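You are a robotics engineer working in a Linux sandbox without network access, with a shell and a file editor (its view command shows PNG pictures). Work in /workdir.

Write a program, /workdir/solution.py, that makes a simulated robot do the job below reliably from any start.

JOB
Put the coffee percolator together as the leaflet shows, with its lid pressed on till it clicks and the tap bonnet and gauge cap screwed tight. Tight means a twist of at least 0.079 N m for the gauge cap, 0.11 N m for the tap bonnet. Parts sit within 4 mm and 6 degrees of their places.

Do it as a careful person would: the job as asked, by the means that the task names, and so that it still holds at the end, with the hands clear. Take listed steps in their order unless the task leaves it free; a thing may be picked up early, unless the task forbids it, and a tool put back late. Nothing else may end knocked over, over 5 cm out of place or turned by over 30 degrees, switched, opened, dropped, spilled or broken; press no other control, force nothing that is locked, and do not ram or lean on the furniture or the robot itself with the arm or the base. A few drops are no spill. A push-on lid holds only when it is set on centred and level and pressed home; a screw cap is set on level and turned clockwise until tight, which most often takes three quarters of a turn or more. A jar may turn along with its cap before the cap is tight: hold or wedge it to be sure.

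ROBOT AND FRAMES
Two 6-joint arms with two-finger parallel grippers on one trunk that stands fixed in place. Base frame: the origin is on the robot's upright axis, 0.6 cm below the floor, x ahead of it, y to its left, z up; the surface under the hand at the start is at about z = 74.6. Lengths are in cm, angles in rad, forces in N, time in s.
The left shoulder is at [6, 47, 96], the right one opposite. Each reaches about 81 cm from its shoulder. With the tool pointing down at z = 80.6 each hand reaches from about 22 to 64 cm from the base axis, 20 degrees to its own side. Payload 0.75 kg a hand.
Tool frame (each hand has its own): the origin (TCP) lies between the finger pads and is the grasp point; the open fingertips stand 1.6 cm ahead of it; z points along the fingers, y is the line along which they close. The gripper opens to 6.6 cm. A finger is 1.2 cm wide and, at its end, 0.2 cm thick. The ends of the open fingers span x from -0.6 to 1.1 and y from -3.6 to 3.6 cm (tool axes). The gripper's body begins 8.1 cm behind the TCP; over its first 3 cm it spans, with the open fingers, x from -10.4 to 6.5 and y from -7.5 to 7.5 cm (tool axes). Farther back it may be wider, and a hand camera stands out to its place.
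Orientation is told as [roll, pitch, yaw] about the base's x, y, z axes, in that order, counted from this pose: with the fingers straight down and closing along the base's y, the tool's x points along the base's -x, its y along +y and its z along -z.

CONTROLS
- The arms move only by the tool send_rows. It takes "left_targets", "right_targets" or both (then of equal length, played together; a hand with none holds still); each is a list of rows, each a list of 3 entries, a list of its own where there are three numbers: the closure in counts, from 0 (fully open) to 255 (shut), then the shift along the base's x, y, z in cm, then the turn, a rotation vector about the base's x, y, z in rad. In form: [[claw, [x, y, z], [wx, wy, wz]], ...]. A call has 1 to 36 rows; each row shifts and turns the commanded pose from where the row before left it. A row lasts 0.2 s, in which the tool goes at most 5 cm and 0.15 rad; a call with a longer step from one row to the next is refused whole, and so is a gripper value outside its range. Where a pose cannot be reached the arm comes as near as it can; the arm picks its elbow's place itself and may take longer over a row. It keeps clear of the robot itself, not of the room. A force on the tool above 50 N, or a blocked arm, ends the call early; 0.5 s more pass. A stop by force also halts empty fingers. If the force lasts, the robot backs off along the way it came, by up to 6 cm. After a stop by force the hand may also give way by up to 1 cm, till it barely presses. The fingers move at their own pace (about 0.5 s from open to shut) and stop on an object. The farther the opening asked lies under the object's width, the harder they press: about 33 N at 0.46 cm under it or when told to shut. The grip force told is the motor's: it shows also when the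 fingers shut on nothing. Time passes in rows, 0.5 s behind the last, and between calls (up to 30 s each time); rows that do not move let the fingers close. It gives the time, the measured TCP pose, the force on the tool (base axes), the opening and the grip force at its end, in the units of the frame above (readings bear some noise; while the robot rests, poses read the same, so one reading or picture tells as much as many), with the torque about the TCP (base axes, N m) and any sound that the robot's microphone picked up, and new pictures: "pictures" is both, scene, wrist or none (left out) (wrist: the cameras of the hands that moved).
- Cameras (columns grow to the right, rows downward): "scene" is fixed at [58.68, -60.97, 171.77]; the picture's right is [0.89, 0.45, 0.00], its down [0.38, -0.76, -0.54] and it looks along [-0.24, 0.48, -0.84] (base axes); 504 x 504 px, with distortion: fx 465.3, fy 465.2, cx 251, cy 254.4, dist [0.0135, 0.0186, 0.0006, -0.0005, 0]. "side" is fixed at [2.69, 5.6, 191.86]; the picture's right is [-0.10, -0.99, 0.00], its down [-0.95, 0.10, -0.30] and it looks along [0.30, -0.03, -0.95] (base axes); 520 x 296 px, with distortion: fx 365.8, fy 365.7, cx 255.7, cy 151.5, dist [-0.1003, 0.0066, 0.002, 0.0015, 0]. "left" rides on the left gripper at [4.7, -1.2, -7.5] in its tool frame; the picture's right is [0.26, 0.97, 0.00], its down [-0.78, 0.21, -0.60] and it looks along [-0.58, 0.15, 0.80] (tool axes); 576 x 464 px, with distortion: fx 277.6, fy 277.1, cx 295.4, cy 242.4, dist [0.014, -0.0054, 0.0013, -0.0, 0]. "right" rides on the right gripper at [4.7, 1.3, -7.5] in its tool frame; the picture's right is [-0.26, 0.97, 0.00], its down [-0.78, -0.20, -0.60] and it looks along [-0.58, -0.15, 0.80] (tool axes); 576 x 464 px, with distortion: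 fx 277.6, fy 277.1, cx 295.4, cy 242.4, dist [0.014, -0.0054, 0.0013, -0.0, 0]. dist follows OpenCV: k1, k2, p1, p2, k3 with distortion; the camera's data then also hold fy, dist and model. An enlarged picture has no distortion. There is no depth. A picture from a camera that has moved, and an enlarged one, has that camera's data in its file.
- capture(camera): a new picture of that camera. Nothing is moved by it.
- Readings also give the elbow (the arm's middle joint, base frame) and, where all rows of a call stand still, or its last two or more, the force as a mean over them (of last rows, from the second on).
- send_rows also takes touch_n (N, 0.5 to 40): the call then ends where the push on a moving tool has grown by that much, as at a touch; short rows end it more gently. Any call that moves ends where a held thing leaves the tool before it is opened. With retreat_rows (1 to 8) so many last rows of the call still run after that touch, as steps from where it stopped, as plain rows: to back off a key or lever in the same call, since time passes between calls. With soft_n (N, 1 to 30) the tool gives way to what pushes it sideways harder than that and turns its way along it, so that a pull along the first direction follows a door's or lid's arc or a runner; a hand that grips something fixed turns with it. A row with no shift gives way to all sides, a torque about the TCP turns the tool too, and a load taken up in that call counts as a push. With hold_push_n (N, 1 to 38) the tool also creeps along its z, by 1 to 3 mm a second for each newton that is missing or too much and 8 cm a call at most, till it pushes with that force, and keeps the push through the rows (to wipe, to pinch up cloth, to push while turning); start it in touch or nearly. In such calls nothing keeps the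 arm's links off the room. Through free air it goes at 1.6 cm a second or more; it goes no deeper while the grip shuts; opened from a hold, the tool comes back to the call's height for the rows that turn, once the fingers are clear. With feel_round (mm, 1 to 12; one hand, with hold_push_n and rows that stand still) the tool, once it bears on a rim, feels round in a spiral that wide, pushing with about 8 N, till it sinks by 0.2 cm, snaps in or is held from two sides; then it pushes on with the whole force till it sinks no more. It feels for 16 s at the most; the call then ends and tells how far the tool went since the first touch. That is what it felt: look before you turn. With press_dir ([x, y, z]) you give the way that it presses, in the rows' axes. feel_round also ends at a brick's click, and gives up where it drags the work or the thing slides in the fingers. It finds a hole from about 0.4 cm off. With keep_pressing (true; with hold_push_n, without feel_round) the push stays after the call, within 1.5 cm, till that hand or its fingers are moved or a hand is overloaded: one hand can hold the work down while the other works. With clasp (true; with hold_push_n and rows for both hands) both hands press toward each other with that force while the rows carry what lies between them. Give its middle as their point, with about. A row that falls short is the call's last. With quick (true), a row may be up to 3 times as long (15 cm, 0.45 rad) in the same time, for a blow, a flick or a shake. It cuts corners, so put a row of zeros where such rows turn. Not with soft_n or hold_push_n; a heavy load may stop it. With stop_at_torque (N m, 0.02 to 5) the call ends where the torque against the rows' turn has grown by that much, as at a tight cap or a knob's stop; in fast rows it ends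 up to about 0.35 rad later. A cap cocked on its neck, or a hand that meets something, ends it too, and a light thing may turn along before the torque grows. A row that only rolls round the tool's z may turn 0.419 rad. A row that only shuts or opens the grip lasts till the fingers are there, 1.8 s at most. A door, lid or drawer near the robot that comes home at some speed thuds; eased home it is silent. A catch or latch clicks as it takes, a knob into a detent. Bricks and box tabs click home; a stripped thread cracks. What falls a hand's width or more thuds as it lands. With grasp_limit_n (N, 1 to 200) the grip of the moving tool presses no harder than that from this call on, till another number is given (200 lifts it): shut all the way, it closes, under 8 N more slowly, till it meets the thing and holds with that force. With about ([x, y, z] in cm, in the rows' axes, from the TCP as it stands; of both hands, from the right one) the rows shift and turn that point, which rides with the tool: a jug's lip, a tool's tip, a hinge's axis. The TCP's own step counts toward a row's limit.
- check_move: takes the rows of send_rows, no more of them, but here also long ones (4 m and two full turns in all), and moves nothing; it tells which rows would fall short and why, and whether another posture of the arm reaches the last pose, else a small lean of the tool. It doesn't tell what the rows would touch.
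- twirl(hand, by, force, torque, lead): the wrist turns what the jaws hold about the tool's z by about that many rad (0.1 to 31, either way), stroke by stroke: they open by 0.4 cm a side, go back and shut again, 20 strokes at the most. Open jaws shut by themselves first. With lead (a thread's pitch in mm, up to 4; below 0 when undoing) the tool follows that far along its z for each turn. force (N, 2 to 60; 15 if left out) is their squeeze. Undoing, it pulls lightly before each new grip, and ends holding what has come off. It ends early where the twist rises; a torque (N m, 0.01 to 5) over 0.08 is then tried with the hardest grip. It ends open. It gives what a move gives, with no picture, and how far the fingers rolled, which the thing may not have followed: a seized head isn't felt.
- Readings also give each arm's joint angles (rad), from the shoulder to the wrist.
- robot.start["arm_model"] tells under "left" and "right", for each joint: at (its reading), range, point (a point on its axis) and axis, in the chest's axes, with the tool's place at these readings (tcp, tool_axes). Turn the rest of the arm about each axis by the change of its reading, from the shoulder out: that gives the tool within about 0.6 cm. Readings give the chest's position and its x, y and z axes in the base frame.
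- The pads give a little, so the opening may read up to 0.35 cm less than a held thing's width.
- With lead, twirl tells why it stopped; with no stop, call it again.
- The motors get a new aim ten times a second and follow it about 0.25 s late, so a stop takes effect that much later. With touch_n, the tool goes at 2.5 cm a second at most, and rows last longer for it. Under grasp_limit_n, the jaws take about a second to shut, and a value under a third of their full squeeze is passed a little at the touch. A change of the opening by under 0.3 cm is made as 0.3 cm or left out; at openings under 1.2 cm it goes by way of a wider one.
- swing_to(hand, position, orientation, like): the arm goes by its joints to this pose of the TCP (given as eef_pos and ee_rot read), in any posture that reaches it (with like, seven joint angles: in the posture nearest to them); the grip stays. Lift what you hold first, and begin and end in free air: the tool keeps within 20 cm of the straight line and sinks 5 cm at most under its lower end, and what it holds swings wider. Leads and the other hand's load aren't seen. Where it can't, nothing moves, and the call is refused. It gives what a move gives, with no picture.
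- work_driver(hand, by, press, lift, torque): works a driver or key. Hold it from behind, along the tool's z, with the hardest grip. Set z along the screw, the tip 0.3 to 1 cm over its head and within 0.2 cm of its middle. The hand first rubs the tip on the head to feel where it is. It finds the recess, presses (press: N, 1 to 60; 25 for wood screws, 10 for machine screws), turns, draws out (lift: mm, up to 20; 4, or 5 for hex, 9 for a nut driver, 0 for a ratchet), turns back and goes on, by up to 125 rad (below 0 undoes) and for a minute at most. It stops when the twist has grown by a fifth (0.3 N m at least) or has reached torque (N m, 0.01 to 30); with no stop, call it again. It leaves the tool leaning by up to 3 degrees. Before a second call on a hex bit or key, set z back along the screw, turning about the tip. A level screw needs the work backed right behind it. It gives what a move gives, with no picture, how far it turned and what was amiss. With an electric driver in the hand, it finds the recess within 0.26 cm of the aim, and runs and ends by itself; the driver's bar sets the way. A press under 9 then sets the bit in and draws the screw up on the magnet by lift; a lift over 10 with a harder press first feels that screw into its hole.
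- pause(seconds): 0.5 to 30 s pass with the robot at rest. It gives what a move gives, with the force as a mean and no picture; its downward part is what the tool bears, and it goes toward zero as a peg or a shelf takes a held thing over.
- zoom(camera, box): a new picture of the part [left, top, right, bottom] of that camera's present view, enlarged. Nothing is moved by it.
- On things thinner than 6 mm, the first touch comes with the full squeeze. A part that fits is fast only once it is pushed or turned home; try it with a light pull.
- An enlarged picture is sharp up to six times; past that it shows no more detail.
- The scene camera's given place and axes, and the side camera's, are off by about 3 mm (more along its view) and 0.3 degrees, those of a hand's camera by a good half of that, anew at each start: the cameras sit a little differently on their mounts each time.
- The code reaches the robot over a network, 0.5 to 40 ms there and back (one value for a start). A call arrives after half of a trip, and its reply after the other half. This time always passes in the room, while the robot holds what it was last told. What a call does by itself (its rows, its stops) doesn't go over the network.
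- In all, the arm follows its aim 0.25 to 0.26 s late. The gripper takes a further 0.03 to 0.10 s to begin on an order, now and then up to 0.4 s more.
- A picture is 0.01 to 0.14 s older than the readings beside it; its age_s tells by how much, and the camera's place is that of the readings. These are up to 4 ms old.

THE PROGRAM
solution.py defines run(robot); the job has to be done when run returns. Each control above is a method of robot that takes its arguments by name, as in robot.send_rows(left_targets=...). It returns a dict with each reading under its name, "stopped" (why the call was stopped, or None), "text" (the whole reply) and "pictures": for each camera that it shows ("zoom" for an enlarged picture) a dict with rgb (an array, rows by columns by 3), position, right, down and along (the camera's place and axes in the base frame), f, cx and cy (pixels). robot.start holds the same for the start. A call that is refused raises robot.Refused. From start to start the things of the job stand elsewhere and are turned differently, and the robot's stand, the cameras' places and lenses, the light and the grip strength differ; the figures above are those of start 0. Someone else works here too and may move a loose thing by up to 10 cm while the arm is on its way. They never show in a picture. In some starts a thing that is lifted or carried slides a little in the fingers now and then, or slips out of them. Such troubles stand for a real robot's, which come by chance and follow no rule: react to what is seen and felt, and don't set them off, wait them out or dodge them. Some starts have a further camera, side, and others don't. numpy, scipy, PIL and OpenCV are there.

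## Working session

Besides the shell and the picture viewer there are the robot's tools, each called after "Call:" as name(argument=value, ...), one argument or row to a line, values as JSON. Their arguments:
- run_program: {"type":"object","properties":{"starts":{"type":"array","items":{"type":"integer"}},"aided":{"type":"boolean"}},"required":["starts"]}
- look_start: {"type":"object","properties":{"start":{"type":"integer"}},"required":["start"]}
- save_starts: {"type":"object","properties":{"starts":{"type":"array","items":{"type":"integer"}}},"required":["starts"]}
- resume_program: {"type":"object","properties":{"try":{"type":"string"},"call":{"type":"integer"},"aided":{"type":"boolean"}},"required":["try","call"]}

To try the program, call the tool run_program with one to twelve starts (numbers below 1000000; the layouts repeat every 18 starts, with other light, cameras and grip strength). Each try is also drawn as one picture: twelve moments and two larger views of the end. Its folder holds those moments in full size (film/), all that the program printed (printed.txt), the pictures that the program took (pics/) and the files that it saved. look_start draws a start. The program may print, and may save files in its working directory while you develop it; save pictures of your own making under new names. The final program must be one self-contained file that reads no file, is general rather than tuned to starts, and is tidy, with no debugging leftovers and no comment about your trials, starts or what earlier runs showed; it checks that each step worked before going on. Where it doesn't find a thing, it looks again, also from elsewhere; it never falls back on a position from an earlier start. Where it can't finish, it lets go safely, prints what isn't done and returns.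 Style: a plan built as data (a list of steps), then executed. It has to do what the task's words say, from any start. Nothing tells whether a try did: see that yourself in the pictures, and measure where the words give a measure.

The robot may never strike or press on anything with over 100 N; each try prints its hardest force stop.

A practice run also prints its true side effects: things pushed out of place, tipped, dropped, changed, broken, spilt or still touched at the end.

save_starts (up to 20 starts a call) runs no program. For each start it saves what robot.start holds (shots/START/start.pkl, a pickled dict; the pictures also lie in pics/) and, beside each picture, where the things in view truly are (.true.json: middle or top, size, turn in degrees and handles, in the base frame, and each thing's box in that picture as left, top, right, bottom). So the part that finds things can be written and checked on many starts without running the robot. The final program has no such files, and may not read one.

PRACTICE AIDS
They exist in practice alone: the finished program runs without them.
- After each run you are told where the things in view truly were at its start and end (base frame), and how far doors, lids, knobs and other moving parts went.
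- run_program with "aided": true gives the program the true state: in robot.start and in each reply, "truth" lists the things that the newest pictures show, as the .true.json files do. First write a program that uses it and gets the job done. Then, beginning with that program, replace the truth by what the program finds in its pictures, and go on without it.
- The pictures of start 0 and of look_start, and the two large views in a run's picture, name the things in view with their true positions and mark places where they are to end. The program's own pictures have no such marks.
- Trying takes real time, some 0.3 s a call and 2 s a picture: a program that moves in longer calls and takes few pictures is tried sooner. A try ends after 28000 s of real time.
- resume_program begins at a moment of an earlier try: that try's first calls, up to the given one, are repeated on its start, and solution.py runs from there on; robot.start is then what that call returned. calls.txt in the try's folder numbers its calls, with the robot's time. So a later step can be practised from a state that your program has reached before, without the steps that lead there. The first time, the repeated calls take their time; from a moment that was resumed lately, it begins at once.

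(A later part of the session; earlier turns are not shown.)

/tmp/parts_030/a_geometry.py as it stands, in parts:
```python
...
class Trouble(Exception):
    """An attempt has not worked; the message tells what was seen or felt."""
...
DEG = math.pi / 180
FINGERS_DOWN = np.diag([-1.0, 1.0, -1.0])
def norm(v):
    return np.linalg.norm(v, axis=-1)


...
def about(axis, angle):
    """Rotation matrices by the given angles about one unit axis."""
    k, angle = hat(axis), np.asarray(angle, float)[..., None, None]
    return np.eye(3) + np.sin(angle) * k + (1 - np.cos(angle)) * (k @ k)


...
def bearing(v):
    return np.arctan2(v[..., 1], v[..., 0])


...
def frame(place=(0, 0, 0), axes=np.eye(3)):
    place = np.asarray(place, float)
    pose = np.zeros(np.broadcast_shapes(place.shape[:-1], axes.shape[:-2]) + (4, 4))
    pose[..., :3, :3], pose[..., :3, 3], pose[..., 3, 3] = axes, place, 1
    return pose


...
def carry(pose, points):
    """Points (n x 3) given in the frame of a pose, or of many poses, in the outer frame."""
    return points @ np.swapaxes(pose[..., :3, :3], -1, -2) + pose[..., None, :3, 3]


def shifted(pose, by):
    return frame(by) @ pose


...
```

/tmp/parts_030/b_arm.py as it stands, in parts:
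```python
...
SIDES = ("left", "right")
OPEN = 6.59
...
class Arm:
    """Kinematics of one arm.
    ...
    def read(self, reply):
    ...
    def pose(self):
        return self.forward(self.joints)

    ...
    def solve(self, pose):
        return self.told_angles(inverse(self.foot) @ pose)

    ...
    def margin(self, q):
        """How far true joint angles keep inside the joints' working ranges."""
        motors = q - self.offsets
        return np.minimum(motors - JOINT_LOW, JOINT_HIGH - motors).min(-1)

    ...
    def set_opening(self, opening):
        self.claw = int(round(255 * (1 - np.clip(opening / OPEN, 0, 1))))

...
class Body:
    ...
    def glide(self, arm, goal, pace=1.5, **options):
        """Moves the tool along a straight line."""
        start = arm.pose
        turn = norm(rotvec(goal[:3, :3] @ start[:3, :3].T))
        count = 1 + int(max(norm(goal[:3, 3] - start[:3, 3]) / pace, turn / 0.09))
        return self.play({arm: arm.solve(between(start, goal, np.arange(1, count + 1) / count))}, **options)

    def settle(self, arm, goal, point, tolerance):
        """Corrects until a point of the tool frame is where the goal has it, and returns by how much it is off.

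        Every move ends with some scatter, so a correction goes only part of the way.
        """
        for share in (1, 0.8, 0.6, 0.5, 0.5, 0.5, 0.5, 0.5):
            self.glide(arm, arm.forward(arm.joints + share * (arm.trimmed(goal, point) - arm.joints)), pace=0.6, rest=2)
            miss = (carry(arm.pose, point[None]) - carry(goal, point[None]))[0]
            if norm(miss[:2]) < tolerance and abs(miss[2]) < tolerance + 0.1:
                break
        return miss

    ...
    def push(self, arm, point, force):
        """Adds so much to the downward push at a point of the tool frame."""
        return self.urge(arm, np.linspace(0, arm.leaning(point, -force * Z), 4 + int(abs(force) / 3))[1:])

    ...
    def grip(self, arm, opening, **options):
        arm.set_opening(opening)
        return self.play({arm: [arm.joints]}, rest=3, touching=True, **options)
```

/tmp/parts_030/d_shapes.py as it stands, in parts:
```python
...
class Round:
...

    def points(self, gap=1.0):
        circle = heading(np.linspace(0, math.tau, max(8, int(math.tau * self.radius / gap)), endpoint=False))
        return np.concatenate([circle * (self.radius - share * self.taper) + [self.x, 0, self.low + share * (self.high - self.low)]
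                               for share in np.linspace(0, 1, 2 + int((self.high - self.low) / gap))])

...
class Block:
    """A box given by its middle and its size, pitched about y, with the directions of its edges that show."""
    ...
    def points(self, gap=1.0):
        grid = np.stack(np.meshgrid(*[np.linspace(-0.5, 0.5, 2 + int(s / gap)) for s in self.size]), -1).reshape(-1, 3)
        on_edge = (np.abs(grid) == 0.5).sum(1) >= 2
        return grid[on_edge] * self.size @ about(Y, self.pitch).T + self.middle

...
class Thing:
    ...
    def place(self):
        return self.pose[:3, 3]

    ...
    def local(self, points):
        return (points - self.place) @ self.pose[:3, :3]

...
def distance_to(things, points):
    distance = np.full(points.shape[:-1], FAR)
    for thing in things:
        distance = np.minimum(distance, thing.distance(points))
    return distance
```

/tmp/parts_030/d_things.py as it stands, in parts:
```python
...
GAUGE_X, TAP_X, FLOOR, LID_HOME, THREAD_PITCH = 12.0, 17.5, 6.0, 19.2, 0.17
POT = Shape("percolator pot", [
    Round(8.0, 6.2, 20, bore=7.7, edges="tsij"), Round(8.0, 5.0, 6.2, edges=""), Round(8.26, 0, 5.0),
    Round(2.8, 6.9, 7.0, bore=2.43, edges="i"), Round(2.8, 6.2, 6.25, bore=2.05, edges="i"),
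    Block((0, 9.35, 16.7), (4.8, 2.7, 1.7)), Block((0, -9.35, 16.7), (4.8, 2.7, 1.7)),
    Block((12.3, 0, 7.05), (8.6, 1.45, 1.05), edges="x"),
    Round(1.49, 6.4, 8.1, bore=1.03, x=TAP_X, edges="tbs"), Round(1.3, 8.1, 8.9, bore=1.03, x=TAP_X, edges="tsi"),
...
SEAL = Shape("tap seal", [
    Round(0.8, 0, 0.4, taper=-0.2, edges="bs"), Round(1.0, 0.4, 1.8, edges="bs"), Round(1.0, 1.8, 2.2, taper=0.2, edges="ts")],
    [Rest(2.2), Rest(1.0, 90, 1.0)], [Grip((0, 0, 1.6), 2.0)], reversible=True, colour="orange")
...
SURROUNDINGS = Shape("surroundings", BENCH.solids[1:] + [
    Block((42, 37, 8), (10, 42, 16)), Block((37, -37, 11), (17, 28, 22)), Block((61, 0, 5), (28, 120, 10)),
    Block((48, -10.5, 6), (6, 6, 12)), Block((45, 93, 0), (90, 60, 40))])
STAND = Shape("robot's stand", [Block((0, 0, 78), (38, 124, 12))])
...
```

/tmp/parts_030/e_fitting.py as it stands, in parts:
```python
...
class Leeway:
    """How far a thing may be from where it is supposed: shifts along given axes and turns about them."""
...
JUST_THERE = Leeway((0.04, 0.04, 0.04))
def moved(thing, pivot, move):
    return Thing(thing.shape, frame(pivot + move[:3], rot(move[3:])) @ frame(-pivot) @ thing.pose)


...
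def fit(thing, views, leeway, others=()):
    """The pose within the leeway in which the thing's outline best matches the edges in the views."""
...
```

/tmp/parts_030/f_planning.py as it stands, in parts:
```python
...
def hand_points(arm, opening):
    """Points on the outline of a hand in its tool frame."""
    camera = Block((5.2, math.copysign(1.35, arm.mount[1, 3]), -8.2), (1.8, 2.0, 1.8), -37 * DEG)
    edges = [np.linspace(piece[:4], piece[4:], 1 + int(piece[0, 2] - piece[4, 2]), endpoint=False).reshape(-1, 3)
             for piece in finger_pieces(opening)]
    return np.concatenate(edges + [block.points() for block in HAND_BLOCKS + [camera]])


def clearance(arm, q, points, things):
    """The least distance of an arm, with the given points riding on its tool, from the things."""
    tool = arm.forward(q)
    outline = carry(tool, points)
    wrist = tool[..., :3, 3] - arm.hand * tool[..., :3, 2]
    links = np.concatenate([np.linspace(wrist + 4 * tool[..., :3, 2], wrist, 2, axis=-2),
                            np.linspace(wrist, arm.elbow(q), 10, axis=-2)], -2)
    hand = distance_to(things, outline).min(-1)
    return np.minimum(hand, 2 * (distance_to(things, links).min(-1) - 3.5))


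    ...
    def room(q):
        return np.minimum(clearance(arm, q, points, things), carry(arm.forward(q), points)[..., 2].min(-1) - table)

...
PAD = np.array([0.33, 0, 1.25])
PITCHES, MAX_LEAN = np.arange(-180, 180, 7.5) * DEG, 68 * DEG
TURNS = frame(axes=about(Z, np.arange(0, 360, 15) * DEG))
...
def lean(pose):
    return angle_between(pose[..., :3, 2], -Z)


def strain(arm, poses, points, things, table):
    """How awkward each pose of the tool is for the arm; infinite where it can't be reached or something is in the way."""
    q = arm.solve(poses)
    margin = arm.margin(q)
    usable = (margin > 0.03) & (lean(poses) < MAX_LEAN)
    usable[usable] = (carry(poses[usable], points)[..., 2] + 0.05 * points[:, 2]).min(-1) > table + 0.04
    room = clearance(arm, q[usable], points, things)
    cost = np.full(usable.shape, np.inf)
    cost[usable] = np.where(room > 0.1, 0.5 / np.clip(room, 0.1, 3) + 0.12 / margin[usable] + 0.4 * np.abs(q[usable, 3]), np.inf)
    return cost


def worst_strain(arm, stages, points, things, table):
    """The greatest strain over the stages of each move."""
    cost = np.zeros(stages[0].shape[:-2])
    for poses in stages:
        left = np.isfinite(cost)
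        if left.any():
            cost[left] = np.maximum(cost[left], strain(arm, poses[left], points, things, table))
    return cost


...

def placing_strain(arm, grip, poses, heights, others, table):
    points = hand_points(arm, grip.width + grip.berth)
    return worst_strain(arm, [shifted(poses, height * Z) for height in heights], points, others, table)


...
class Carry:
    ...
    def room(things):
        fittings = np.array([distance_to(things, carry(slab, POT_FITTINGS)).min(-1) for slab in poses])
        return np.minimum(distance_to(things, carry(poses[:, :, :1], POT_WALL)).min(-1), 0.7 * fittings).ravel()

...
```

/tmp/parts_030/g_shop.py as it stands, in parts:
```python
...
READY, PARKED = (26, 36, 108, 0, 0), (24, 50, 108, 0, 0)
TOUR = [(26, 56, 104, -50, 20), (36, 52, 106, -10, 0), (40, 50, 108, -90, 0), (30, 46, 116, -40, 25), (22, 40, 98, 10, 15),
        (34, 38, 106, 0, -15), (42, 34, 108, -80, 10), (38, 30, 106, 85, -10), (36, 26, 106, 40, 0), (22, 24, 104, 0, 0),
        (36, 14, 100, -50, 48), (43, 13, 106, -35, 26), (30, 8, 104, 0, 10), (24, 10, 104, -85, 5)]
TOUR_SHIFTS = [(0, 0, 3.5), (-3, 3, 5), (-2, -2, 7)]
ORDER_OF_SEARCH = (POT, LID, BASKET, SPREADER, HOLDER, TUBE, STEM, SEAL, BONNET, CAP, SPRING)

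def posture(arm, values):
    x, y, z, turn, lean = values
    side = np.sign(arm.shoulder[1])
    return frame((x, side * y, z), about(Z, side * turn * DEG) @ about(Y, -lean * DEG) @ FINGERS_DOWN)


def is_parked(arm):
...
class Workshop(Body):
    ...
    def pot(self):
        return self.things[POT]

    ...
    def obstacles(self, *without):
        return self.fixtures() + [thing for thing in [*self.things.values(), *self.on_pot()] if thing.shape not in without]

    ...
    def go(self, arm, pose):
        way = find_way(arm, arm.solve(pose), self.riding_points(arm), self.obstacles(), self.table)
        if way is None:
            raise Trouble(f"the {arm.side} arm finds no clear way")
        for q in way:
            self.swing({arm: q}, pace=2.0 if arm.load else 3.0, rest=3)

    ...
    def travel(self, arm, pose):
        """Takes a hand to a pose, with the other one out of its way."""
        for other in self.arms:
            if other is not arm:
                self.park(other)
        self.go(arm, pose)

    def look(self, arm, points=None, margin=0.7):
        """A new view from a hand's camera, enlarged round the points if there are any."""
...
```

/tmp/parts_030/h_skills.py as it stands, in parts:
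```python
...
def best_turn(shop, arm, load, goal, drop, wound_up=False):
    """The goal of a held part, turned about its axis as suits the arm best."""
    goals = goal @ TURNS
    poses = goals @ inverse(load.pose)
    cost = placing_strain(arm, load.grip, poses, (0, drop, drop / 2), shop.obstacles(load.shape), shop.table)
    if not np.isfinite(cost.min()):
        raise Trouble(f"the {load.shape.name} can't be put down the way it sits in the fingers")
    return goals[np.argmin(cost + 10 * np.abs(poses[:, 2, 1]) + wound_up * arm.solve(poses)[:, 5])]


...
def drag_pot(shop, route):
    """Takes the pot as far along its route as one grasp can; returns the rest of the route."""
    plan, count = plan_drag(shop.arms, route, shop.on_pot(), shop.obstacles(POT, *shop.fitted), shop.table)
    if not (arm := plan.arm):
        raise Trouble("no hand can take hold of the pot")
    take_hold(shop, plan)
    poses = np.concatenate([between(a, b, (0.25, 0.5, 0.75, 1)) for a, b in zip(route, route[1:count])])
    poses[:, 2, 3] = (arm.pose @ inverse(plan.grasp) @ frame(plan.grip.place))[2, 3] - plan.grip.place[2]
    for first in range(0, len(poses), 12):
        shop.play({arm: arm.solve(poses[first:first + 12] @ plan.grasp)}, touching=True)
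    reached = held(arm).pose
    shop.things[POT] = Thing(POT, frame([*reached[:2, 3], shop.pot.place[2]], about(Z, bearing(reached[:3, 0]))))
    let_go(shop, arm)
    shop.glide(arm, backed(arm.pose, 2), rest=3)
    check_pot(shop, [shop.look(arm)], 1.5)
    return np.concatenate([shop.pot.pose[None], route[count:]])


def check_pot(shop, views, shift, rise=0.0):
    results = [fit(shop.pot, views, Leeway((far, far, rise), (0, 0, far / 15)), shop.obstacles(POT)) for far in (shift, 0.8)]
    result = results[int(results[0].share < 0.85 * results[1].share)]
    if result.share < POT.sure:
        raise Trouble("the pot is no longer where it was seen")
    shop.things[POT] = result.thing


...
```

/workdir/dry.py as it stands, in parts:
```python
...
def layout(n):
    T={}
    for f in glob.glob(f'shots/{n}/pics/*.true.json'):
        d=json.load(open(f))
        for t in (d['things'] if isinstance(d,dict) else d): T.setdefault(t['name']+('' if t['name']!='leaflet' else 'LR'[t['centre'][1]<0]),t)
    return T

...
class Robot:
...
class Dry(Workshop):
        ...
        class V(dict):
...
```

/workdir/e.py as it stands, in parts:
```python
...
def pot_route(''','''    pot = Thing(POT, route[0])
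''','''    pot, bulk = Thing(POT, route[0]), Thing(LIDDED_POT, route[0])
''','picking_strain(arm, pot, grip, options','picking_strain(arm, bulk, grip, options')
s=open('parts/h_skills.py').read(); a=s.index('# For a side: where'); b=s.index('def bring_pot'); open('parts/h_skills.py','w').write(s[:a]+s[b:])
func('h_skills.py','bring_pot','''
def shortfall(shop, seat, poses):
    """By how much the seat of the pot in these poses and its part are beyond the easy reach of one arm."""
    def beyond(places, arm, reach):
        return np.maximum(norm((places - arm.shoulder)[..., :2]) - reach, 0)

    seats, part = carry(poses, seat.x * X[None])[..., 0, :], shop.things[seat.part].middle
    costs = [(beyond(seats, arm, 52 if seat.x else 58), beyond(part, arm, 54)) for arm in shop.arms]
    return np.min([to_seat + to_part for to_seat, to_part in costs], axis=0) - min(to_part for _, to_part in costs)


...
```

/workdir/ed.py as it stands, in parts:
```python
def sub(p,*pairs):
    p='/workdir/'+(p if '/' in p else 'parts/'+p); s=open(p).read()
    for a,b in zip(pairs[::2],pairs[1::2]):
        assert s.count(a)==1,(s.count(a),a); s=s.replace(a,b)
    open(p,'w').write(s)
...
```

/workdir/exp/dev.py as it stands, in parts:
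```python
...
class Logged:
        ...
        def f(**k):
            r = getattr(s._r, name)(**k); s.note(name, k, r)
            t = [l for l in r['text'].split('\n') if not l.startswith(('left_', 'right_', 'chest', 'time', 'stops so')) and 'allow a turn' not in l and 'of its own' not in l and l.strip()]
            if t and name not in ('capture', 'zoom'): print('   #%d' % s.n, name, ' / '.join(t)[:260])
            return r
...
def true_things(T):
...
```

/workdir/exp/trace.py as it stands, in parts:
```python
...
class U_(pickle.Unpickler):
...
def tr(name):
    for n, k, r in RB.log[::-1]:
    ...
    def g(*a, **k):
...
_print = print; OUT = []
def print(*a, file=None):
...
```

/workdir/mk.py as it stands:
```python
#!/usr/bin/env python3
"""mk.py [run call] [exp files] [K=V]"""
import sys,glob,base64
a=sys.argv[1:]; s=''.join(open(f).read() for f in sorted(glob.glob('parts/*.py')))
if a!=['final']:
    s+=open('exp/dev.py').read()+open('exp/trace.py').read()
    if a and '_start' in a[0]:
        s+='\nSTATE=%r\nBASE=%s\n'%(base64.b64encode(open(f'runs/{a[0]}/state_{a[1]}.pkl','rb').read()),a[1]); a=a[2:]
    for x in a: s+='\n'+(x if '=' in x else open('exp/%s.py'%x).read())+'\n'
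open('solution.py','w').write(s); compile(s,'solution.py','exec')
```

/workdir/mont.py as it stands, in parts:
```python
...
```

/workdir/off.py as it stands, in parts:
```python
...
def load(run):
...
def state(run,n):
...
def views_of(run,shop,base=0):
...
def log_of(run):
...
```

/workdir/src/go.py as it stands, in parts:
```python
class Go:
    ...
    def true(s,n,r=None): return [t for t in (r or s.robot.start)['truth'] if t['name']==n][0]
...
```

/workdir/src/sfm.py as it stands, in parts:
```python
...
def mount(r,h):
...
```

```bash
cd /workdir && cat > t11.py <<'E'
from ed import *
sub('parts/d_shapes.py','''    def points(self, gap=1.0):
        grid =''','''    def points(self, gap=1.0, faces=False):
        grid =''','''        on_edge = (np.abs(grid) == 0.5).sum(1) >= 2
        return grid[on_edge]''','''        outer = (np.abs(grid) == 0.5).sum(1) >= (1 if faces else 2)
        return grid[outer]''')
sub('parts/f_planning.py','[block.points() for block','[block.points(1.4, faces=True) for block',
'''    """The least distance of an arm, with the given points riding on its tool, from the things."""''',
'''    """The least distance of an arm, with the given points riding on its tool, from the things.

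    The points of the hand's body count as balls, so that no thin wall passes between them.
    """''','hand = distance_to(things, outline).min(-1)','hand = (distance_to(things, outline) - 0.55 * (points[:, 2] < -6.9)).min(-1)',
'''def strain(arm, poses, points, things, table):
    """How awkward each pose of the tool is for the arm; infinite where it can't be reached or something is in the way."""''',
'''def strain(arm, poses, points, things, table, reserve=1.0):
    """How awkward each pose of the tool is for the arm; infinite where it lacks a reserve of reach or of room."""''',
'usable = (margin > 0.03) & (lean(poses) < MAX_LEAN)','usable = (margin > 0.05 * reserve) & (lean(poses) < MAX_LEAN - 0.1 * reserve)',
'np.where(room > 0.1, 0.5 /','np.where(room > 0.3 * reserve - 0.15, 0.5 /','68 * DEG','74 * DEG',
'def worst_strain(arm, stages, points, things, table):','def worst_strain(arm, stages, *setting):','strain(arm, poses[left], points, things, table))','strain(arm, poses[left], *setting))',
'def placing_strain(arm, grip, poses, heights, others, table):','def placing_strain(arm, grip, poses, heights, *setting):',
'for height in heights], points, others, table)','for height in heights], points, *setting)')
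sub('parts/f_planning.py','''    cost[usable] = np.where(room > 0.3 * reserve - 0.15, 0.5 / np.clip(room, 0.1, 3) + 0.12 / margin[usable] + 0.4 * np.abs(q[usable, 3]), np.inf)
''','''    awkwardness = 0.5 / np.clip(room, 0.1, 3) + 0.12 / margin[usable] + 0.4 * np.abs(q[usable, 3])
    cost[usable] = np.where(room > 0.3 * reserve - 0.15, awkwardness, np.inf)
''')
sub('parts/h_skills.py','shop.obstacles(load.shape), shop.table)\n    if not np.isfinite','shop.obstacles(load.shape), shop.table, 0.0)\n    if not np.isfinite',
'''    check_pot(shop, [shop.look(arm)], 1.5)
    return np.concatenate([shop.pot.pose[None], route[count:]])
''','''    check_swivel(shop, [shop.look(arm)], plan.grip)
    return np.concatenate([shop.pot.pose[None], route[count:]])


def check_swivel(shop, views, grip):
    """Finds how far the pot has swivelled between the fingers that dragged it."""
    pivot = carry(shop.pot.pose, np.array([grip.place]))[0]
    leeway = Leeway((0.3, 0.3, 0), (0, 0, 0.07), frame(pivot))
    results = [fit(moved(shop.pot, pivot, turn * np.eye(6)[5]), views, leeway, shop.obstacles(POT))
               for turn in np.linspace(-0.9, 0.9, 9)]
    shop.things[POT] = max(results, key=lambda result: result.share * (result.expected + 1) ** 0.25).thing
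    check_pot(shop, views, 0.3)
''')
sub('parts/b_arm.py','''            if norm(miss[:2]) < tolerance and''','''            if share < 1 and norm(miss) > 0.7:
                raise Trouble(f"something holds the {arm.side} hand {norm(miss):.1f} cm off its goal")
            if norm(miss[:2]) < tolerance and''')
sub('parts/d_things.py','Block((45, 93, 0), (90, 60, 40))])','Block((45, 93, 0), (90, 60, 40)), Block((9, 93.5, 16), (13, 60, 32))])')
sub('parts/g_shop.py','''    side = np.sign(arm.shoulder[1])
    return frame(''','''    side = np.sign(arm.shoulder[1])
    if side * y > NEXT_TABLE_Y:
        z = max(z, OVER_NEXT_TABLE)
    return frame(''','''ORDER_OF_SEARCH =''','''NEXT_TABLE_Y, OVER_NEXT_TABLE = 44, 111
ORDER_OF_SEARCH =''')
E
python3 t11.py; cat > t11.py <<'E'
from dry import *
for n in range(18):
    T=layout(n); W=true_things(T); z=W[POT].place[2]; k=[k for k in T if 'leaf' in k]
    if k: sg=1 if k[0][-1]=='L' else -1; B=frame([*T[k[0]]['centre'][:2],z],about(Z,(T[k[0]]['yaw']+90*sg)*DEG))@frame((-37,-37*sg,0))
    else: B=frame(W[POT].place-31*X)
    s=Dry(Robot(n)); out=[]
    for a in s.arms:
        c=9
        for sh in [(0,0,0)]+TOUR_SHIFTS:
            t=TOUR if a.side=='left' else TOUR[::-1]
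            q=np.array([a.solve(posture(a,v+np.r_[sh,0,0])) for v in [READY]+t]+[a.solve(posture(a,v)) for v in (PARKED,READY)]); m=a.margin(q).min()
            qq=np.concatenate([np.linspace(u,v,10) for u,v in zip(q,q[1:])])
            c=min(c,clearance(a,qq,hand_points(a,OPEN),[Thing(SURROUNDINGS,B)]).min())
        out.append(round(c,1))
    print(n,B[:2,3].round(),*out,round(m,2),end=' | ')
E
python3 t11.py; cat > t11.py <<'E'
from off import *
for run,n,st,d in (('030_start11',33,42,(.72,-.34,-2.51)),('030_start8',33,54,0),('030_start10',38,61,0),('030_start5',34,0,0)):
    if not st: st=sorted(int(f.split('_')[-1][:-4]) for f in glob.glob(f'runs/{run}/state_*'))[2]
    shop,_,_=state(run,st); V=views_of(run,shop); p0=shop.pot.pose; g=min(POT.grips,key=lambda g:norm(carry(p0,np.array([g.place]))[0]-V[n].tool[:3,3]))
    if not d: shop.things[POT]=moved(shop.pot,carry(p0,np.array([g.place]))[0],np.r_[0,0,0,0,0,.33])
    t=time.time(); check_swivel(shop,[V[n]],g); print(run,p0[:3,3],shop.pot.place,fit(shop.pot,[V[n]],JUST_THERE).share,time.time()-t)
E
python3 t11.py
```

```text
0 [26.  1.] 4.4 5.0 0.08 | 1 [27. -0.] 4.3 5.0 0.08 | 2 [20. -3.] 2.7 5.0 0.09 | 3 [27.  0.] 4.2 5.0 0.08 | 4 [32.  2.] 5.0 5.0 0.08 | 5 [27.  6.] 5.0 5.0 0.08 | 6 [ 34. -11.] 3.0 5.0 0.08 | 7 [ 21. -13.] 2.2 5.0 0.08 | 8 [29. -5.] 2.3 5.0 0.08 | 9 [23.  1.] 4.6 5.0 0.08 | 10 [28. -7.] 2.8 5.0 0.08 | 11 [28. -0.] 3.8 5.0 0.08 | 12 [33.  5.] 5.0 5.0 0.08 | 13 [ 32. -12.] 1.7 5.0 0.08 | 14 [24.  3.] 5.0 5.0 0.08 | 15 [30.  7.] 5.0 5.0 0.08 | 16 [24. -0.] 3.7 5.0 0.08 | 17 [25.  7.] 5.0 5.0 0.08 | 030_start11 [46.84  2.96 74.57] [49.53 -2.52 74.57] 0.35912968860826955 1.16719651222229
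030_start8 [45.56  0.41 74.74] [45.58  0.53 74.74] 0.3584306357321358 1.3624467849731445
030_start10 [50.94 -5.86 73.22] [50.82 -5.97 73.22] 0.3759188889133026 1.4828360080718994
030_start5 [47.09  6.55 74.34] [47.    6.57 74.34] 0.3997006757768388 1.8108482360839844
```

```bash
cd /workdir && cat > chk.py <<'E'
"""chk.py RUN : end state of aided runs, twists, sounds, greatest forces"""
from off import *
for d in sorted(glob.glob('runs/%s_*'%sys.argv[1]),key=lambda s:int(s.split('start')[1])):
    L=log_of(d[5:]); arms=[Arm(s,L[0][2]) for s in SIDES]; T={}; F=[]; H=[]; seal=[]
    for n,(name,k,r) in enumerate(L):
        for t in r.get('truth') or []:
            T[t['name']]=t
            if t['name']==SEAL.name and POT.name in T: seal.append(round(t['centre'][2]-T[POT.name]['centre'][2]+10-1.1,2))
        if 'left_eef_pos' in r:
            for a in arms: a.read(r); F.append((round(float(norm(a.force))),n))
        if r.get('heard'): H.append('%d:%s'%(n,r['heard'][:14]))
    tw=[]; last=None
    for l in open(d+'/out.txt'):
        if 'urge roll' in l: last=l
        if ' SEAT ' in l and last: tw.append(float(last.split(' T [')[1].split(']')[0].split()[2])); last=None
    print(d[9:],'F',sorted(F)[-3:],'tw',tw,*H)
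    if len(sys.argv)>2: print([k for k,_ in itertools.groupby(seal)][-8:])
E
python3 chk.py 030 1 | grep -A1 "start[4589] "; grep -h " SEAT " runs/030_start{4,5,8,9}/out.txt | tr -s ' ' | sed 's/array//' | sort -k3,4 -s | cut -c7-100
```

```text
start4 F [(10, 557), (15, 385), (20, 386)] tw [] 386:snap
[8.6, 8.4, 8.2, 8.1, 8.0, 7.9, 7.8, 7.7]
start5 F [(39, 290), (43, 287), (46, 288)] tw [] 350:snap
[8.4, 8.3, 8.2, 8.1, 8.0, 7.9, 7.8, 7.7]
--
start8 F [(43, 214), (44, 211), (46, 212)] tw [] 323:thud 487:snap
[7.6, 8.0, 7.9, 7.8, 8.1, 7.8, 7.7, 7.6]
start9 F [(41, 267), (43, 269), (45, 271)] tw [] 312:snap
[7.8, 7.7, 7.5, 7.6, 7.7, 7.6, 7.7, 7.6]
SEAT coffee basket [ 0.09 -0.14 -0.03] 0.6 true (([ 0.01, 0.14, 12.75]), 0)
SEAT coffee basket [-0.01 -0.07 0. ] 0.2 true (([ 0.03, 0.08, 12.75]), 0)
SEAT coffee basket [ 0.13 0.06 -0.03] 0.3 true (([-0.15, 0.06, 12.65]), 0)
SEAT coffee basket [ 0.12 -0. -0.02] 0.3 true (([-0.09, 0.12, 12.65]), 0)
SEAT gauge cap [-0.03 0.02 -0.11] 1.3 true (([12.02, -0.04, 16.65]), 0)
SEAT gauge cap [-0.03 -0.01 -0.02] 0.5 true (([11.95, 0.02, 16.65]), 0)
SEAT gauge cap [-0. -0.02 -0.02] 0.6 true (([11.99, -0.03, 16.65]), 0)
SEAT gauge cap [ 0.01 -0.06 0.02] 3.2 true (([11.95, -0.07, 16.65]), 0)
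SEAT gauge tube [-0.01 -0.1 0.01] 0.7 true (([12.07, 0.15, 8. ]), 0)
SEAT gauge tube [0.07 0.06 0.08] 0.1 true (([11.9 , -0.02, 8. ]), 0)
SEAT gauge tube [ 0.05 -0.03 0.04] 0.3 true (([11.98, 0.04, 8. ]), 0)
SEAT gauge tube [0.03 0.04 0.01] 0.0 true (([11.95, -0.07, 8. ]), 0)
SEAT percolator lid [0.15 0.19 0.06] 0.7 true (([-0.06, 0.09, 19.2 ]), 0)
SEAT percolator lid [ 0.02 0.06 -0.02] 0.5 true (([-0.06, -0. , 19.2 ]), 0)
SEAT percolator lid None None true (([23.36, 10.2 , 0. ]), 0)
SEAT percolator lid [-0.07 0.05 -0. ] 0.3 true (([ 0.02, -0.08, 19.2 ]), 0)
SEAT percolator lid [-0.02 -0.09 -0.01] 0.4 true (([-0.07, 0.03, 19.2 ]), 0)
SEAT pump stem [-0.06 0.06 -0.04] 0.1 true (([-0.06, 0.01, 6.05]), 0)
EAT pump stem [ 0.02 -0. -0.02] 0.2 true (([-0.06, 0.06, 6.05]), 0)
EAT pump stem None None true (([ -8.18, -15.34, -0.05]), 0)
SEAT pump stem [-0. -0.02 0.02] 0.3 true (([-0.02, 0.01, 5.95]), 0)
SEAT pump stem [-0.05 0.03 -0.02] 0.1 true (([0.01, 0.09, 5.95]), 0)
SEAT stem spring [0.03 0.06 0.1 ] 0.6 true (([-0.18, 0.07, 10.57]), 0)
SEAT stem spring [ 0. -0. 0.04] 0.2 true (([-0.06, 0.06, 10.57]), 0)
SEAT stem spring [-0.03 0.05 0.08] 0.2 true (([-0.07, -0.13, 10.58]), 0)
SEAT stem spring [ 0.03 -0.14 0.1 ] 0.4 true (([ 0.04, 0.18, 10.58]), 0)
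SEAT tap bonnet [-0.01 0.05 0.01] 1.3 true (([17.53, -0.04, 8.15]), 0)
SEAT tap bonnet [-0.01 0.01 0.01] 0.2 true (([17.44, -0.02, 8.15]), 0)
SEAT tap bonnet [-0.01 0.01 -0.07] 0.5 true (([17.44, -0.02, 8.15]), 0)
SEAT tap bonnet [-0.03 0.03 0.01] 0.1 true (([17.48, 0.08, 8.15]), 0)
SEAT tap seal [ 0.03 -0.06 0.02] 1.3 true (([17.47, -0.09, 8. ]), 1)
SEAT tap seal [0.03 0.08 0.14] 1.1 true (([17.33, 0.15, 8.2 ]), 1)
SEAT tap seal [0.05 0.02 0.09] 0.8 true (([17.5 , 0.04, 8. ]), 1)
SEAT tap seal [0.04 0. 0.1 ] 0.8 true (([17.48, -0.14, 8.1 ]), 1)
SEAT water spreader [ 0.04 -0.09 0.05] 0.2 true (([ 0.1 , 0.17, 17.2 ]), 0)
SEAT water spreader [ 0.04 -0.06 0.08] 0.6 true (([ 0.03, 0.08, 17.2 ]), 0)
SEAT water spreader None None true (([-19.81, -7.16, 0. ]), 0)
SEAT water spreader [ 0.07 -0.12 -0.05] 0.4 true (([-0.06, 0.1 , 17.2 ]), 0)
SEAT water spreader [ 0.1 -0.01 0.03] 0.9 true (([-0.09, 0.12, 17.2 ]), 1)
```

```bash
cd /workdir && ./d
```

```text
0 0 ok cpu 34 pot [40. 0.] -116 tap in 6 drops 0 picks 10 bonnR12
1 0 ok cpu 37 pot [40. 1.] -118 tap in 5 drops 0 picks 11
2 0 FAIL cpu 172 pot [29. -6.] -24 tap in 25 drops 0 picks 42
 screw the tap bonnet tight: no hand can take the tap bonnet the way it lies
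3 0 ok cpu 32 pot [39. -0.] -112 tap in 6 drops 0 picks 10 bonnR14
4 0 ok cpu 43 pot [53. -5.] -128 tap in 8 drops 0 picks 10
5 0 ok cpu 35 pot [43. -2.] -135 tap in 4 drops 0 picks 10
6 0 ok cpu 38 pot [45. -5.] -84 tap in 12 drops 0 picks 10 bonnR10
7 0 ok cpu 56 pot [37. 3.] -92 tap in 16 drops 0 picks 11 bonnR8
8 0 ok cpu 34 pot [42. 1.] -111 tap in 6 drops 0 picks 11
9 0 ok cpu 36 pot [42. 2.] -146 tap in 4 drops 0 picks 10
10 0 ok cpu 45 pot [49. -8.] -146 tap in 6 drops 0 picks 11
 HIT robot's stand left fetch/pu/pick_up/take_hold/settle -0.21
11 0 ok cpu 36 pot [46. -5.] 170 tap in 0 drops 0 picks 10 bonnR7
12 0 ok cpu 41 pot [43. 2.] -127 tap in -3 drops 0 picks 11
13 0 ok cpu 34 pot [42. -2.] -78 tap in 13 drops 0 picks 10 bonnR7
14 0 ok cpu 44 pot [41. 1.] -134 tap in 5 drops 0 picks 11
 HIT surroundings right engage/line_up/sight_seat/look_round/go/go -0.44
15 0 ok cpu 35 pot [42. 1.] -132 tap in -2 drops 0 picks 10 bonnR8
16 0 ok cpu 47 pot [43. -0.] -124 tap in 9 drops 0 picks 11
 HIT percolator lid left fetch/bring_near/slide_pot/drag_pot -0.22
17 0 ok cpu 57 pot [41. 0.] -173 tap in -3 drops 0 picks 11 sealL7
```

```bash
cd /workdir; python3 - <<'E'
import json,glob
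d=json.load(open('shots/0/pics/'+[f.split('/')[-1] for f in glob.glob('shots/0/pics/*scene*.true.json')][0]))
print(type(d), list(d) if isinstance(d,dict) else '')
for t in (d['things'] if isinstance(d,dict) else d):
    if 'seal' in t['name'] or 'pot' in t['name'] or 'bonnet' in t['name']: print(t)
E
awk '/step 6/,/step 7/' runs/030_start9/out.txt | grep "urge\|SUNK" | tr -s ' ' | sed 's/ T .*in pot//' | cut -c1-110; grep "urge" runs/030_start9/out.txt | tail -5 | tr -s ' '
```

```text
<class 'dict'> ['time_s', 'things']
{'name': 'percolator pot', 'centre': [49.8, -0.7, 84.6], 'size': [21.6, 27.7, 20.0], 'yaw': -96.0, 'tilt': 0, 'foot_top_z': [74.6, 94.6], 'box': [280, 195, 405, 305]}
{'name': 'tap seal', 'centre': [38.3, -42.0, 75.7], 'size': [2.0, 2.0, 2.2], 'yaw': 46.0, 'tilt': 0, 'foot_top_z': [74.6, 76.8], 'box': [197, 392, 207, 403]}
{'name': 'tap bonnet', 'centre': [33.1, -36.0, 76.4], 'size': [3.6, 3.6, 5.2], 'yaw': -12.0, 'tilt': 90, 'foot_top_z': [74.6, 78.2], 'box': [179, 345, 204, 369]}
 #350 urge sink F [0.08 0.3 0.72] [17.56 -0.08 10.72] lag [ 0.12 -0.43 -0.68]
 #351 urge sink F [-0.08 0.24 0.81] [17.55 -0.06 10.31] lag [ 0.14 -0.45 -0.56]
 #352 urge sink F [-0.02 0.21 0.58] [17.59 -0.07 10. ] lag [ 0.2 -0.46 -0.56]
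 #353 urge sink F [0.15 0.21 0.95] [17.53 0.04 9.79] lag [ 0.16 -0.39 -0.65]
 #354 urge sink F [-0.1 0.29 0.86] [17.5 -0. 9.4] lag [ 0.15 -0.43 -0.56]
 #355 urge sink F [-0.04 0.15 0.91] [17.51 -0. 9.15] lag [ 0.15 -0.42 -0.61]
 #356 urge sink F [-0.41 0.38 0.85] [17.51 0.01 8.82] lag [ 0.15 -0.42 -0.58]
 #357 urge sink F [-0.09 0.24 0.76] [17.54 0.04 8.57] lag [ 0.17 -0.38 -0.63]
 #358 urge sink F [-0.52 -0.19 3.49] [17.45 0. 8.38] lag [ 0.11 -0.41 -0.74]
 #359 urge sink F [-1.28 -1.74 6.27] [17.42 -0.02 8.24] lag [ 0.07 -0.46 -0.9 ]
 #360 urge sink F [-0.81 -0.4 6.49] [17.37 -0.06 8.08] lag [ 0.02 -0.53 -0.98]
 #361 urge sink F [-1.2 -0.68 7.46] [17.41 -0.09 8.03] lag [ 0.02 -0.59 -1.1 ]
 #361 SUNK tap seal to 8.03 aim 8.00 off [0.05 0.12]
 #362 urge sink F [-1.69 -0.54 8.02] [17.6 -0.11 7.79] lag [ 0.14 -0.64 -1.13]
 #362 SUNK tap seal to 7.79 aim 7.90 off [-0.13 0.06]
 #632 urge <genexpr> F [-0.01 -0.53 4.55] T [-0.34 0.31 0.03] in pot [12.51 0.1 16.47] lag [ 0.25 -0.24 -0.7 ]
 #641 urge push F [1.37 1.55 2.55] T [-0.01 -0.05 0.04] in pot [12.58 -0.06 16.58] lag [ 0.1 -0.33 -0.78]
 #642 urge <genexpr> F [-0.9 2.1 3.9] T [-0.08 -0.14 -0.11] in pot [12.57 -0.36 16.54] lag [0. 0. 0.]
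 #643 urge <genexpr> F [-0.31 0.82 2.49] T [ 0.16 -0.43 0.12] in pot [12.57 -0.36 16.54] lag [ 0. -0. -0.]
 #644 urge <genexpr> F [0.57 2.33 0.05] T [ 0.02 -0.28 0.37] in pot [12.58 -0.46 16.54] lag [ 0.05 -0.09 -0. ]
```

```bash
cd /workdir && cat > t11.py <<'E'
from off import *
import re
for run in ('030_start9','030_start5','030_start4','030_start8'):
    L=log_of(run); n1=[int(re.search(r'#(\d+)',l).group(1)) for l in open(f'runs/{run}/out.txt') if 'SUNK tap seal' in l][-1]
    out=[]
    for n in range(n1-6,n1+3):
        r=L[n][2]; T={t['name']:t for t in r['truth']}; s,p=T.get(SEAL.name),T.get(POT.name)
        if s and p: out.append('%.1f/%.1f,%.1f/%.0fN'%(s['foot_top_z'][0]-p['foot_top_z'][0],p['foot_top_z'][1]-p['foot_top_z'][0],p['tilt'],max(r['left_wrist_force'][2],r['right_wrist_force'][2])))
    print(run,*out)
E
python3 t11.py; ls v | head -50 | tr '\n' ' '; ls pics src exp | tr '\n' ' '
```

```text
030_start9 8.9/20.0,0.0/1N 8.6/20.0,0.0/1N 8.4/20.0,0.0/3N 8.3/20.0,0.0/6N 8.1/20.0,0.0/7N 8.2/20.1,0.0/7N 8.2/20.8,2.0/8N 8.1/20.1,0.0/5N 8.1/20.0,0.0/2N
030_start5 8.6/20.0,0.0/2N 8.6/20.0,0.0/6N 8.5/20.0,0.0/6N 8.3/20.0,0.0/7N 8.3/20.0,0.0/9N 8.3/20.0,0.0/14N 8.2/20.1,0.0/18N 8.2/20.0,0.0/1N 8.2/20.0,0.0/1N
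030_start4 8.8/20.0,0.0/1N 8.6/20.0,0.0/2N 8.4/20.0,0.0/2N 8.4/20.0,0.0/6N 8.2/20.0,0.0/4N 8.1/20.0,0.0/7N 8.0/20.0,0.0/7N 8.0/20.0,0.0/1N 8.0/20.0,0.0/1N
030_start8 8.9/20.0,0.0/2N 8.6/20.0,0.0/2N 8.5/20.0,0.0/3N 8.3/20.0,0.0/4N 8.2/20.0,0.0/6N 8.1/20.0,0.0/6N 8.2/21.0,2.0/6N 8.1/20.1,0.0/6N 8.0/20.0,0.0/1N
b.png c_009_start15_16.pkl c_011_start0_1000000000.0.pkl c_012_start0_1000000000.0.pkl c_012_start0_16.pkl c_012_start4_1000000000.0.pkl c_012_start4_16.pkl c_012_start8_1000000000.0.pkl c_012_start8_16.pkl c_013_start8_1000000000.0.pkl c_013_start8_16.pkl c_014_start0_17.pkl d0.txt d1.txt fail_0_2.pkl fail_12_0.pkl fail_15_1.pkl fail_16_0.pkl fail_16_2.pkl fail_17_0.pkl fail_1_1.pkl fail_2_0.pkl fail_2_1.pkl fail_2_3.pkl fail_3_1.pkl fail_7_0.pkl fail_7_2.pkl fail_9_1.pkl fail_9_2.pkl free_left.pkl free_right.pkl m_009_start0.pkl m_009_start15.pkl m_009_start4.pkl m_009_start8.pkl m_011_start0.pkl m_012_start0.pkl m_012_start4.pkl m_012_start8.pkl noway_0.pkl noway_12.pkl noway_16.pkl noway_17.pkl noway_2.pkl noway_4.pkl noway_7.pkl noway_9.pkl o.txt p scenes0.png exp: cmd.py dev.py e4.py e5.py e6.py e7.py e8.py e9.py trace.py  pics:  src: e1.py e2.py e3.py go.py kin.py sfm.py 
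```

```bash
cd /workdir && for d in runs/00[1-4]*; do echo $d $(ls $d/pics | tr '\n' ' ' | cut -c1-500); done; ls v/*.png; grep -n "^==\|state" runs/030_start9/out.txt | sed -n 14,22p | cut -c1-60
```

```text
runs/002_start2 000_left.json 000_left.png 000_right.json 000_right.png 000_scene.json 000_scene.png 000_side.json 000_side.png 001_zoom.json 001_zoom.png 002_zoom.json 002_zoom.png 003_zoom.json 003_zoom.png 004_zoom.json 004_zoom.png 005_zoom.json 005_zoom.png
runs/003_start3 000_left.json 000_left.png 000_right.json 000_right.png 000_scene.json 000_scene.png 000_side.json 000_side.png 002_zoom.json 002_zoom.png 003_zoom.json 003_zoom.png 004_zoom.json 004_zoom.png 005_zoom.json 005_zoom.png 006_zoom.json 006_zoom.png 007_zoom.json 007_zoom.png 008_zoom.json 008_zoom.png 009_zoom.json 009_zoom.png 010_zoom.json 010_zoom.png 011_zoom.json 011_zoom.png 012_zoom.json 012_zoom.png 013_zoom.json 013_zoom.png 014_zoom.json 014_zoom.png 015_zoom.json 015_zoom.png
runs/004_start0 000_left.json 000_left.png 000_right.json 000_right.png 000_scene.json 000_scene.png 000_side.json 000_side.png 001_left.json 001_left.png 001_right.json 001_right.png 002_left.json 002_left.png 002_right.json 002_right.png 004_left.json 004_left.png 004_right.json 004_right.png 005_left.json 005_left.png 005_right.json 005_right.png 006_left.json 006_left.png 006_right.json 006_right.png 008_left.json 008_left.png 008_right.json 008_right.png 009_left.json 009_left.png 009_right.json 009_right.
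v/b.png
v/scenes0.png
v/scenes1.png
v/sides.png
241:== #322 step 6 put the seal into the tap  cpu 135 mem 31
259:  #348 state lined up
283:== #373 step 7 screw the tap bonnet tight  cpu 140 mem 3
323:  #424 state lined up
340:  #438 state lined up
394:== #511 step 8 slide the gauge tube into its sockets  cp
412:  #535 state lined up
439:== #561 step 9 screw the gauge cap tight  cpu 157 mem 31
459:  #584 state lined up
```

```bash
cd /workdir && python3 mont.py 7 0.3 runs/003_start3/pics/*_zoom.png runs/002_start2/pics/*_zoom.png
```

```text
(no output)
```

View /workdir/v/a.png

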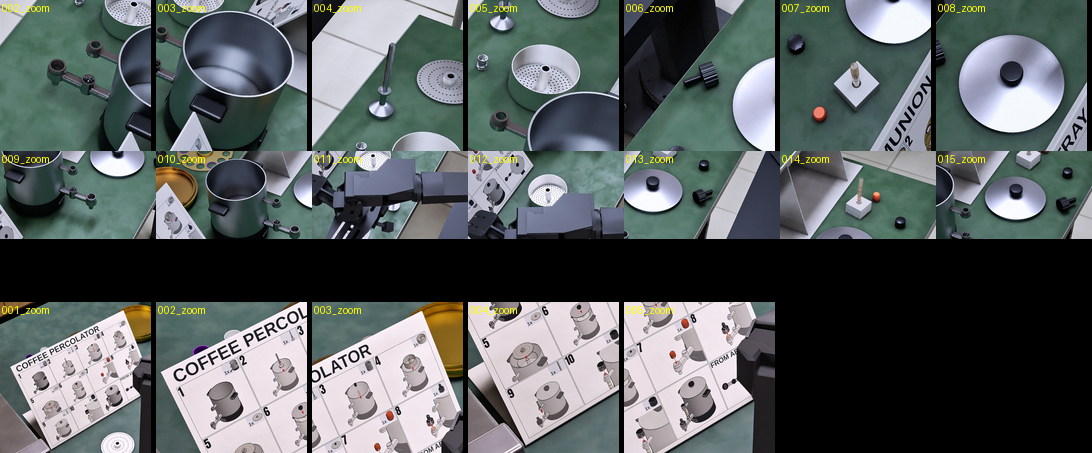

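```bash
cd /workdir && cat > exp/e10.py <<'E'
def main(shop, step, extra):
    L, R = shop.arms
    for k, y in enumerate((31.8, 21.4)):
        p = carry(shop.bench.pose, np.array([[34.5, y, 12.2]]))[0]
        cam = frame(p + 24 * np.array([-0.8, 0.12, 0.6])); best = None
        for lean_ in np.arange(0, 50, 5):
            ax = about(Z, -0.3) @ about(Y, -lean_ * DEG) @ FINGERS_DOWN; t = frame(cam[:3, 3] - ax @ L.mount[:3, 3], ax)
            if lean_ >= 25 and L.margin(L.solve(t)) > 0 and best is None: best = t
        L.set_opening(OPEN); shop.travel(L, best)
        v = shop.look(L, p + np.array([[2, 4.5, 3.5], [-2, -4.5, -3.5]]), 0.3); cv2.imwrite('leaf%d.png' % k, v.rgb[..., ::-1])
    def spot(arm, x, z, turns):
        c = [frame(carry(shop.pot.pose, np.array([[x, 0, z + 1.6]]))[0], about(Z, t * DEG) @ FINGERS_DOWN) @ frame(-0.33 * X) for t in turns]
        c = np.array(c); return c[np.argmin(strain(arm, c, hand_points(arm, 0), [shop.pot], shop.table))]
    a, b = spot(L, 0, 23.8, range(0, 60, 15)), spot(R, TAP_X, 10.3, range(-120, -59, 15))
    R.set_opening(0); L.set_opening(0)
    shop.travel(L, shifted(a, 3 * Z)); shop.settle(L, shifted(a, 0.3 * Z), PAD, 0.2)
    shop.go(R, shifted(b, 3 * Z)); shop.settle(R, shifted(b, 0.3 * Z), PAD, 0.12)
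    def tell(): s, p = tr(SEAL.name), tr(POT.name); _print('%.1f/%.1f/%.0f/%.0f' % (s['foot_top_z'][0] - p['foot_top_z'][0], p['foot_top_z'][1] - p['foot_top_z'][0], L.force[2], R.force[2]), end=' ')
    RB.capture(camera='right'); shop.push(L, PAD, 36); tell()
    for k in range(12): shop.push(R, PAD, 3); tell()
    shop.push(R, PAD, -36); tell(); shop.glide(R, shifted(b, 3 * Z), rest=3); tell(); shop.push(L, PAD, -36)
E
./mk.py 030_start9 373 e10
```

```text
(no output)
```

Call:
resume_program(
  try="030_start9",
  call=373,
  aided=true,
)

```text
start 9: the program ran to its end; ended at 725 s after 13 calls; force stops 0; side effects: perc lid is still touched; picture: runs/031_start9/film.png
truly, at the start (base frame, cm): percolator pot middle [46.0, 1.9, 83.6], turned -86.0 degrees; pump stem middle [27.3, 8.5, 80.3], turned -104.0 degrees; stem spring middle [43.8, 44.3, 74.7], turned 4.0 degrees; coffee basket middle [35.4, 20.6, 75.8], turned -99.0 degrees; water spreader middle [33.0, 34.6, 74.3], turned -80.0 degrees; gauge tube middle [38.1, -37.6, 79.3], turned -88.0 degrees; tap seal middle [29.5, -16.0, 74.7], turned 55.0 degrees; percolator lid middle [41.3, -21.7, 75.9], turned 94.0 degrees; gauge cap middle [30.1, -29.2, 74.7], turned 172.0 degrees; tap bonnet middle [30.0, -37.0, 75.4], turned -75.0 degrees; leaflet middle [57.1, 40.2, 86.8], turned -86.0 degrees; tube holder middle [38.1, -37.6, 75.1], turned -88.0 degrees; brass cross middle [70.6, -6.7, 76.7], turned 94.0 degrees; leaflet middle [61.9, -33.7, 86.8], turned 94.0 degrees
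truly, at the end (base frame, cm): percolator pot middle [37.5, -3.1, 83.7], turned -69.0 degrees; pump stem middle [42.3, -1.2, 86.6], turned -180.0 degrees; stem spring middle [42.3, -1.3, 85.5], turned -111.0 degrees; coffee basket middle [42.2, -1.2, 88.8], turned 7.0 degrees; water spreader middle [42.1, -1.2, 91.8], turned 57.0 degrees; gauge tube middle [38.1, -37.6, 79.3], turned -88.0 degrees; tap seal middle [26.1, -7.5, 82.5], turned -137.0 degrees; percolator lid middle [41.8, -1.1, 95.4], turned 39.0 degrees; gauge cap middle [30.1, -29.2, 74.7], turned 172.0 degrees; tap bonnet middle [30.0, -37.0, 75.4], turned -75.0 degrees; tube holder middle [38.1, -37.6, 75.1], turned -88.0 degrees; brass cross middle [70.6, -6.7, 76.7], turned 94.0 degrees; leaflet middle [61.9, -33.7, 86.8], turned 94.0 degrees
truly, parts that move: stand mixer head turns from 0 (shut) to 50 (open) degrees: -0 at the start, -0 to -0 on the way, -0 at the end
#386 <run_path>.Trouble: something holds the left hand 1.2 cm off its goal
```

```bash
cd /workdir && python3 mont.py 2 1 runs/031_start9/leaf*.png; cat > t11.py <<'E'
from off import *
L=log_of('031_start9'); shop,_,_=state('030_start9',373); a=shop.arms[0]
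print(shop.pot.place,bearing(shop.pot.pose[:3,0])/DEG)
for n,(name,k,r) in enumerate(L):
    if name=='send_rows': a.read(r); p=[t for t in r['truth'] if t['name']==POT.name]; print(n,shop.pot.local(a.pose[:3,3]),a.motors,a.force,p and (p[0]['centre'],p[0]['tilt']))
E
python3 t11.py | tr -s ' '
```

```text
[42.51 -0.29 73.66] -158.21499543407123
1 [ -0.67 -53.01 33.54] [ 0.11 -0.64 2.09 0.03 1.65 0.18] [ 1.3 -0.56 0.97] ([37.5, -2.3, 83.6], 0)
2 [ -0.67 -53.01 33.54] [ 0.11 -0.64 2.09 0.03 1.65 0.18] [ 0.98 -0.49 0.69] ([37.5, -2.3, 83.6], 0)
3 [-14.36 -34.86 20.99] [-0.27 -0.08 2.12 0.03 0.69 0.1 ] [0.19 0.02 0.8 ] ([37.5, -2.3, 83.6], 0)
5 [-11.35 -24.58 21.56] [-0.56 0.06 1.93 0.21 0.75 -0.31] [-1.65 0.9 -0.53] ([37.5, -2.3, 83.6], 0)
7 [ -4.85 -18.69 27.85] [-0.75 0.16 1.53 0.13 1.26 -0.6 ] [-1.68 1.78 -0.8 ] ([37.5, -2.3, 83.6], 0)
8 [-1.05 -4.66 27.54] [-0.9 0.9 0.28 0.06 1.93 -0.83] [-1.4 1.8 -0.9] ([37.5, -2.3, 83.6], 0)
9 [-0.63 -0.45 25.36] [-0.92 0.93 0.31 0.05 1.73 -0.89] [-1.05 3.1 5.42] ([37.9, -3.2, 83.6], 0)
10 [-0.62 -0.38 25.32] [-0.92 0.92 0.34 0.05 1.71 -0.89] [-0.22 3.61 13.16] ([38.0, -3.3, 83.6], 0)
11 [-0.61 -0.41 25.32] [-0.92 0.88 0.42 0.05 1.66 -0.89] [ 1.58 2.63 14.82] ([38.0, -3.3, 83.6], 0)
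12 [-0.56 -0.51 25.35] [-0.92 0.83 0.52 0.05 1.59 -0.89] [ 6.98 -4.31 16.64] ([38.0, -3.3, 83.6], 0)
13 [ 0.21 -1.25 25.61] [-0.93 0.74 0.67 0.04 1.52 -0.89] [ 6.5 -5.43 21.97] ([37.5, -3.1, 83.7], 3)
```

View /workdir/v/a.png

```text
The path /workdir/v/a.png does not exist. Please provide a valid path.
```

```bash
cd /workdir && python3 mont.py 2 1 runs/031_start9/leaf*.png
```

```text
(no output)
```

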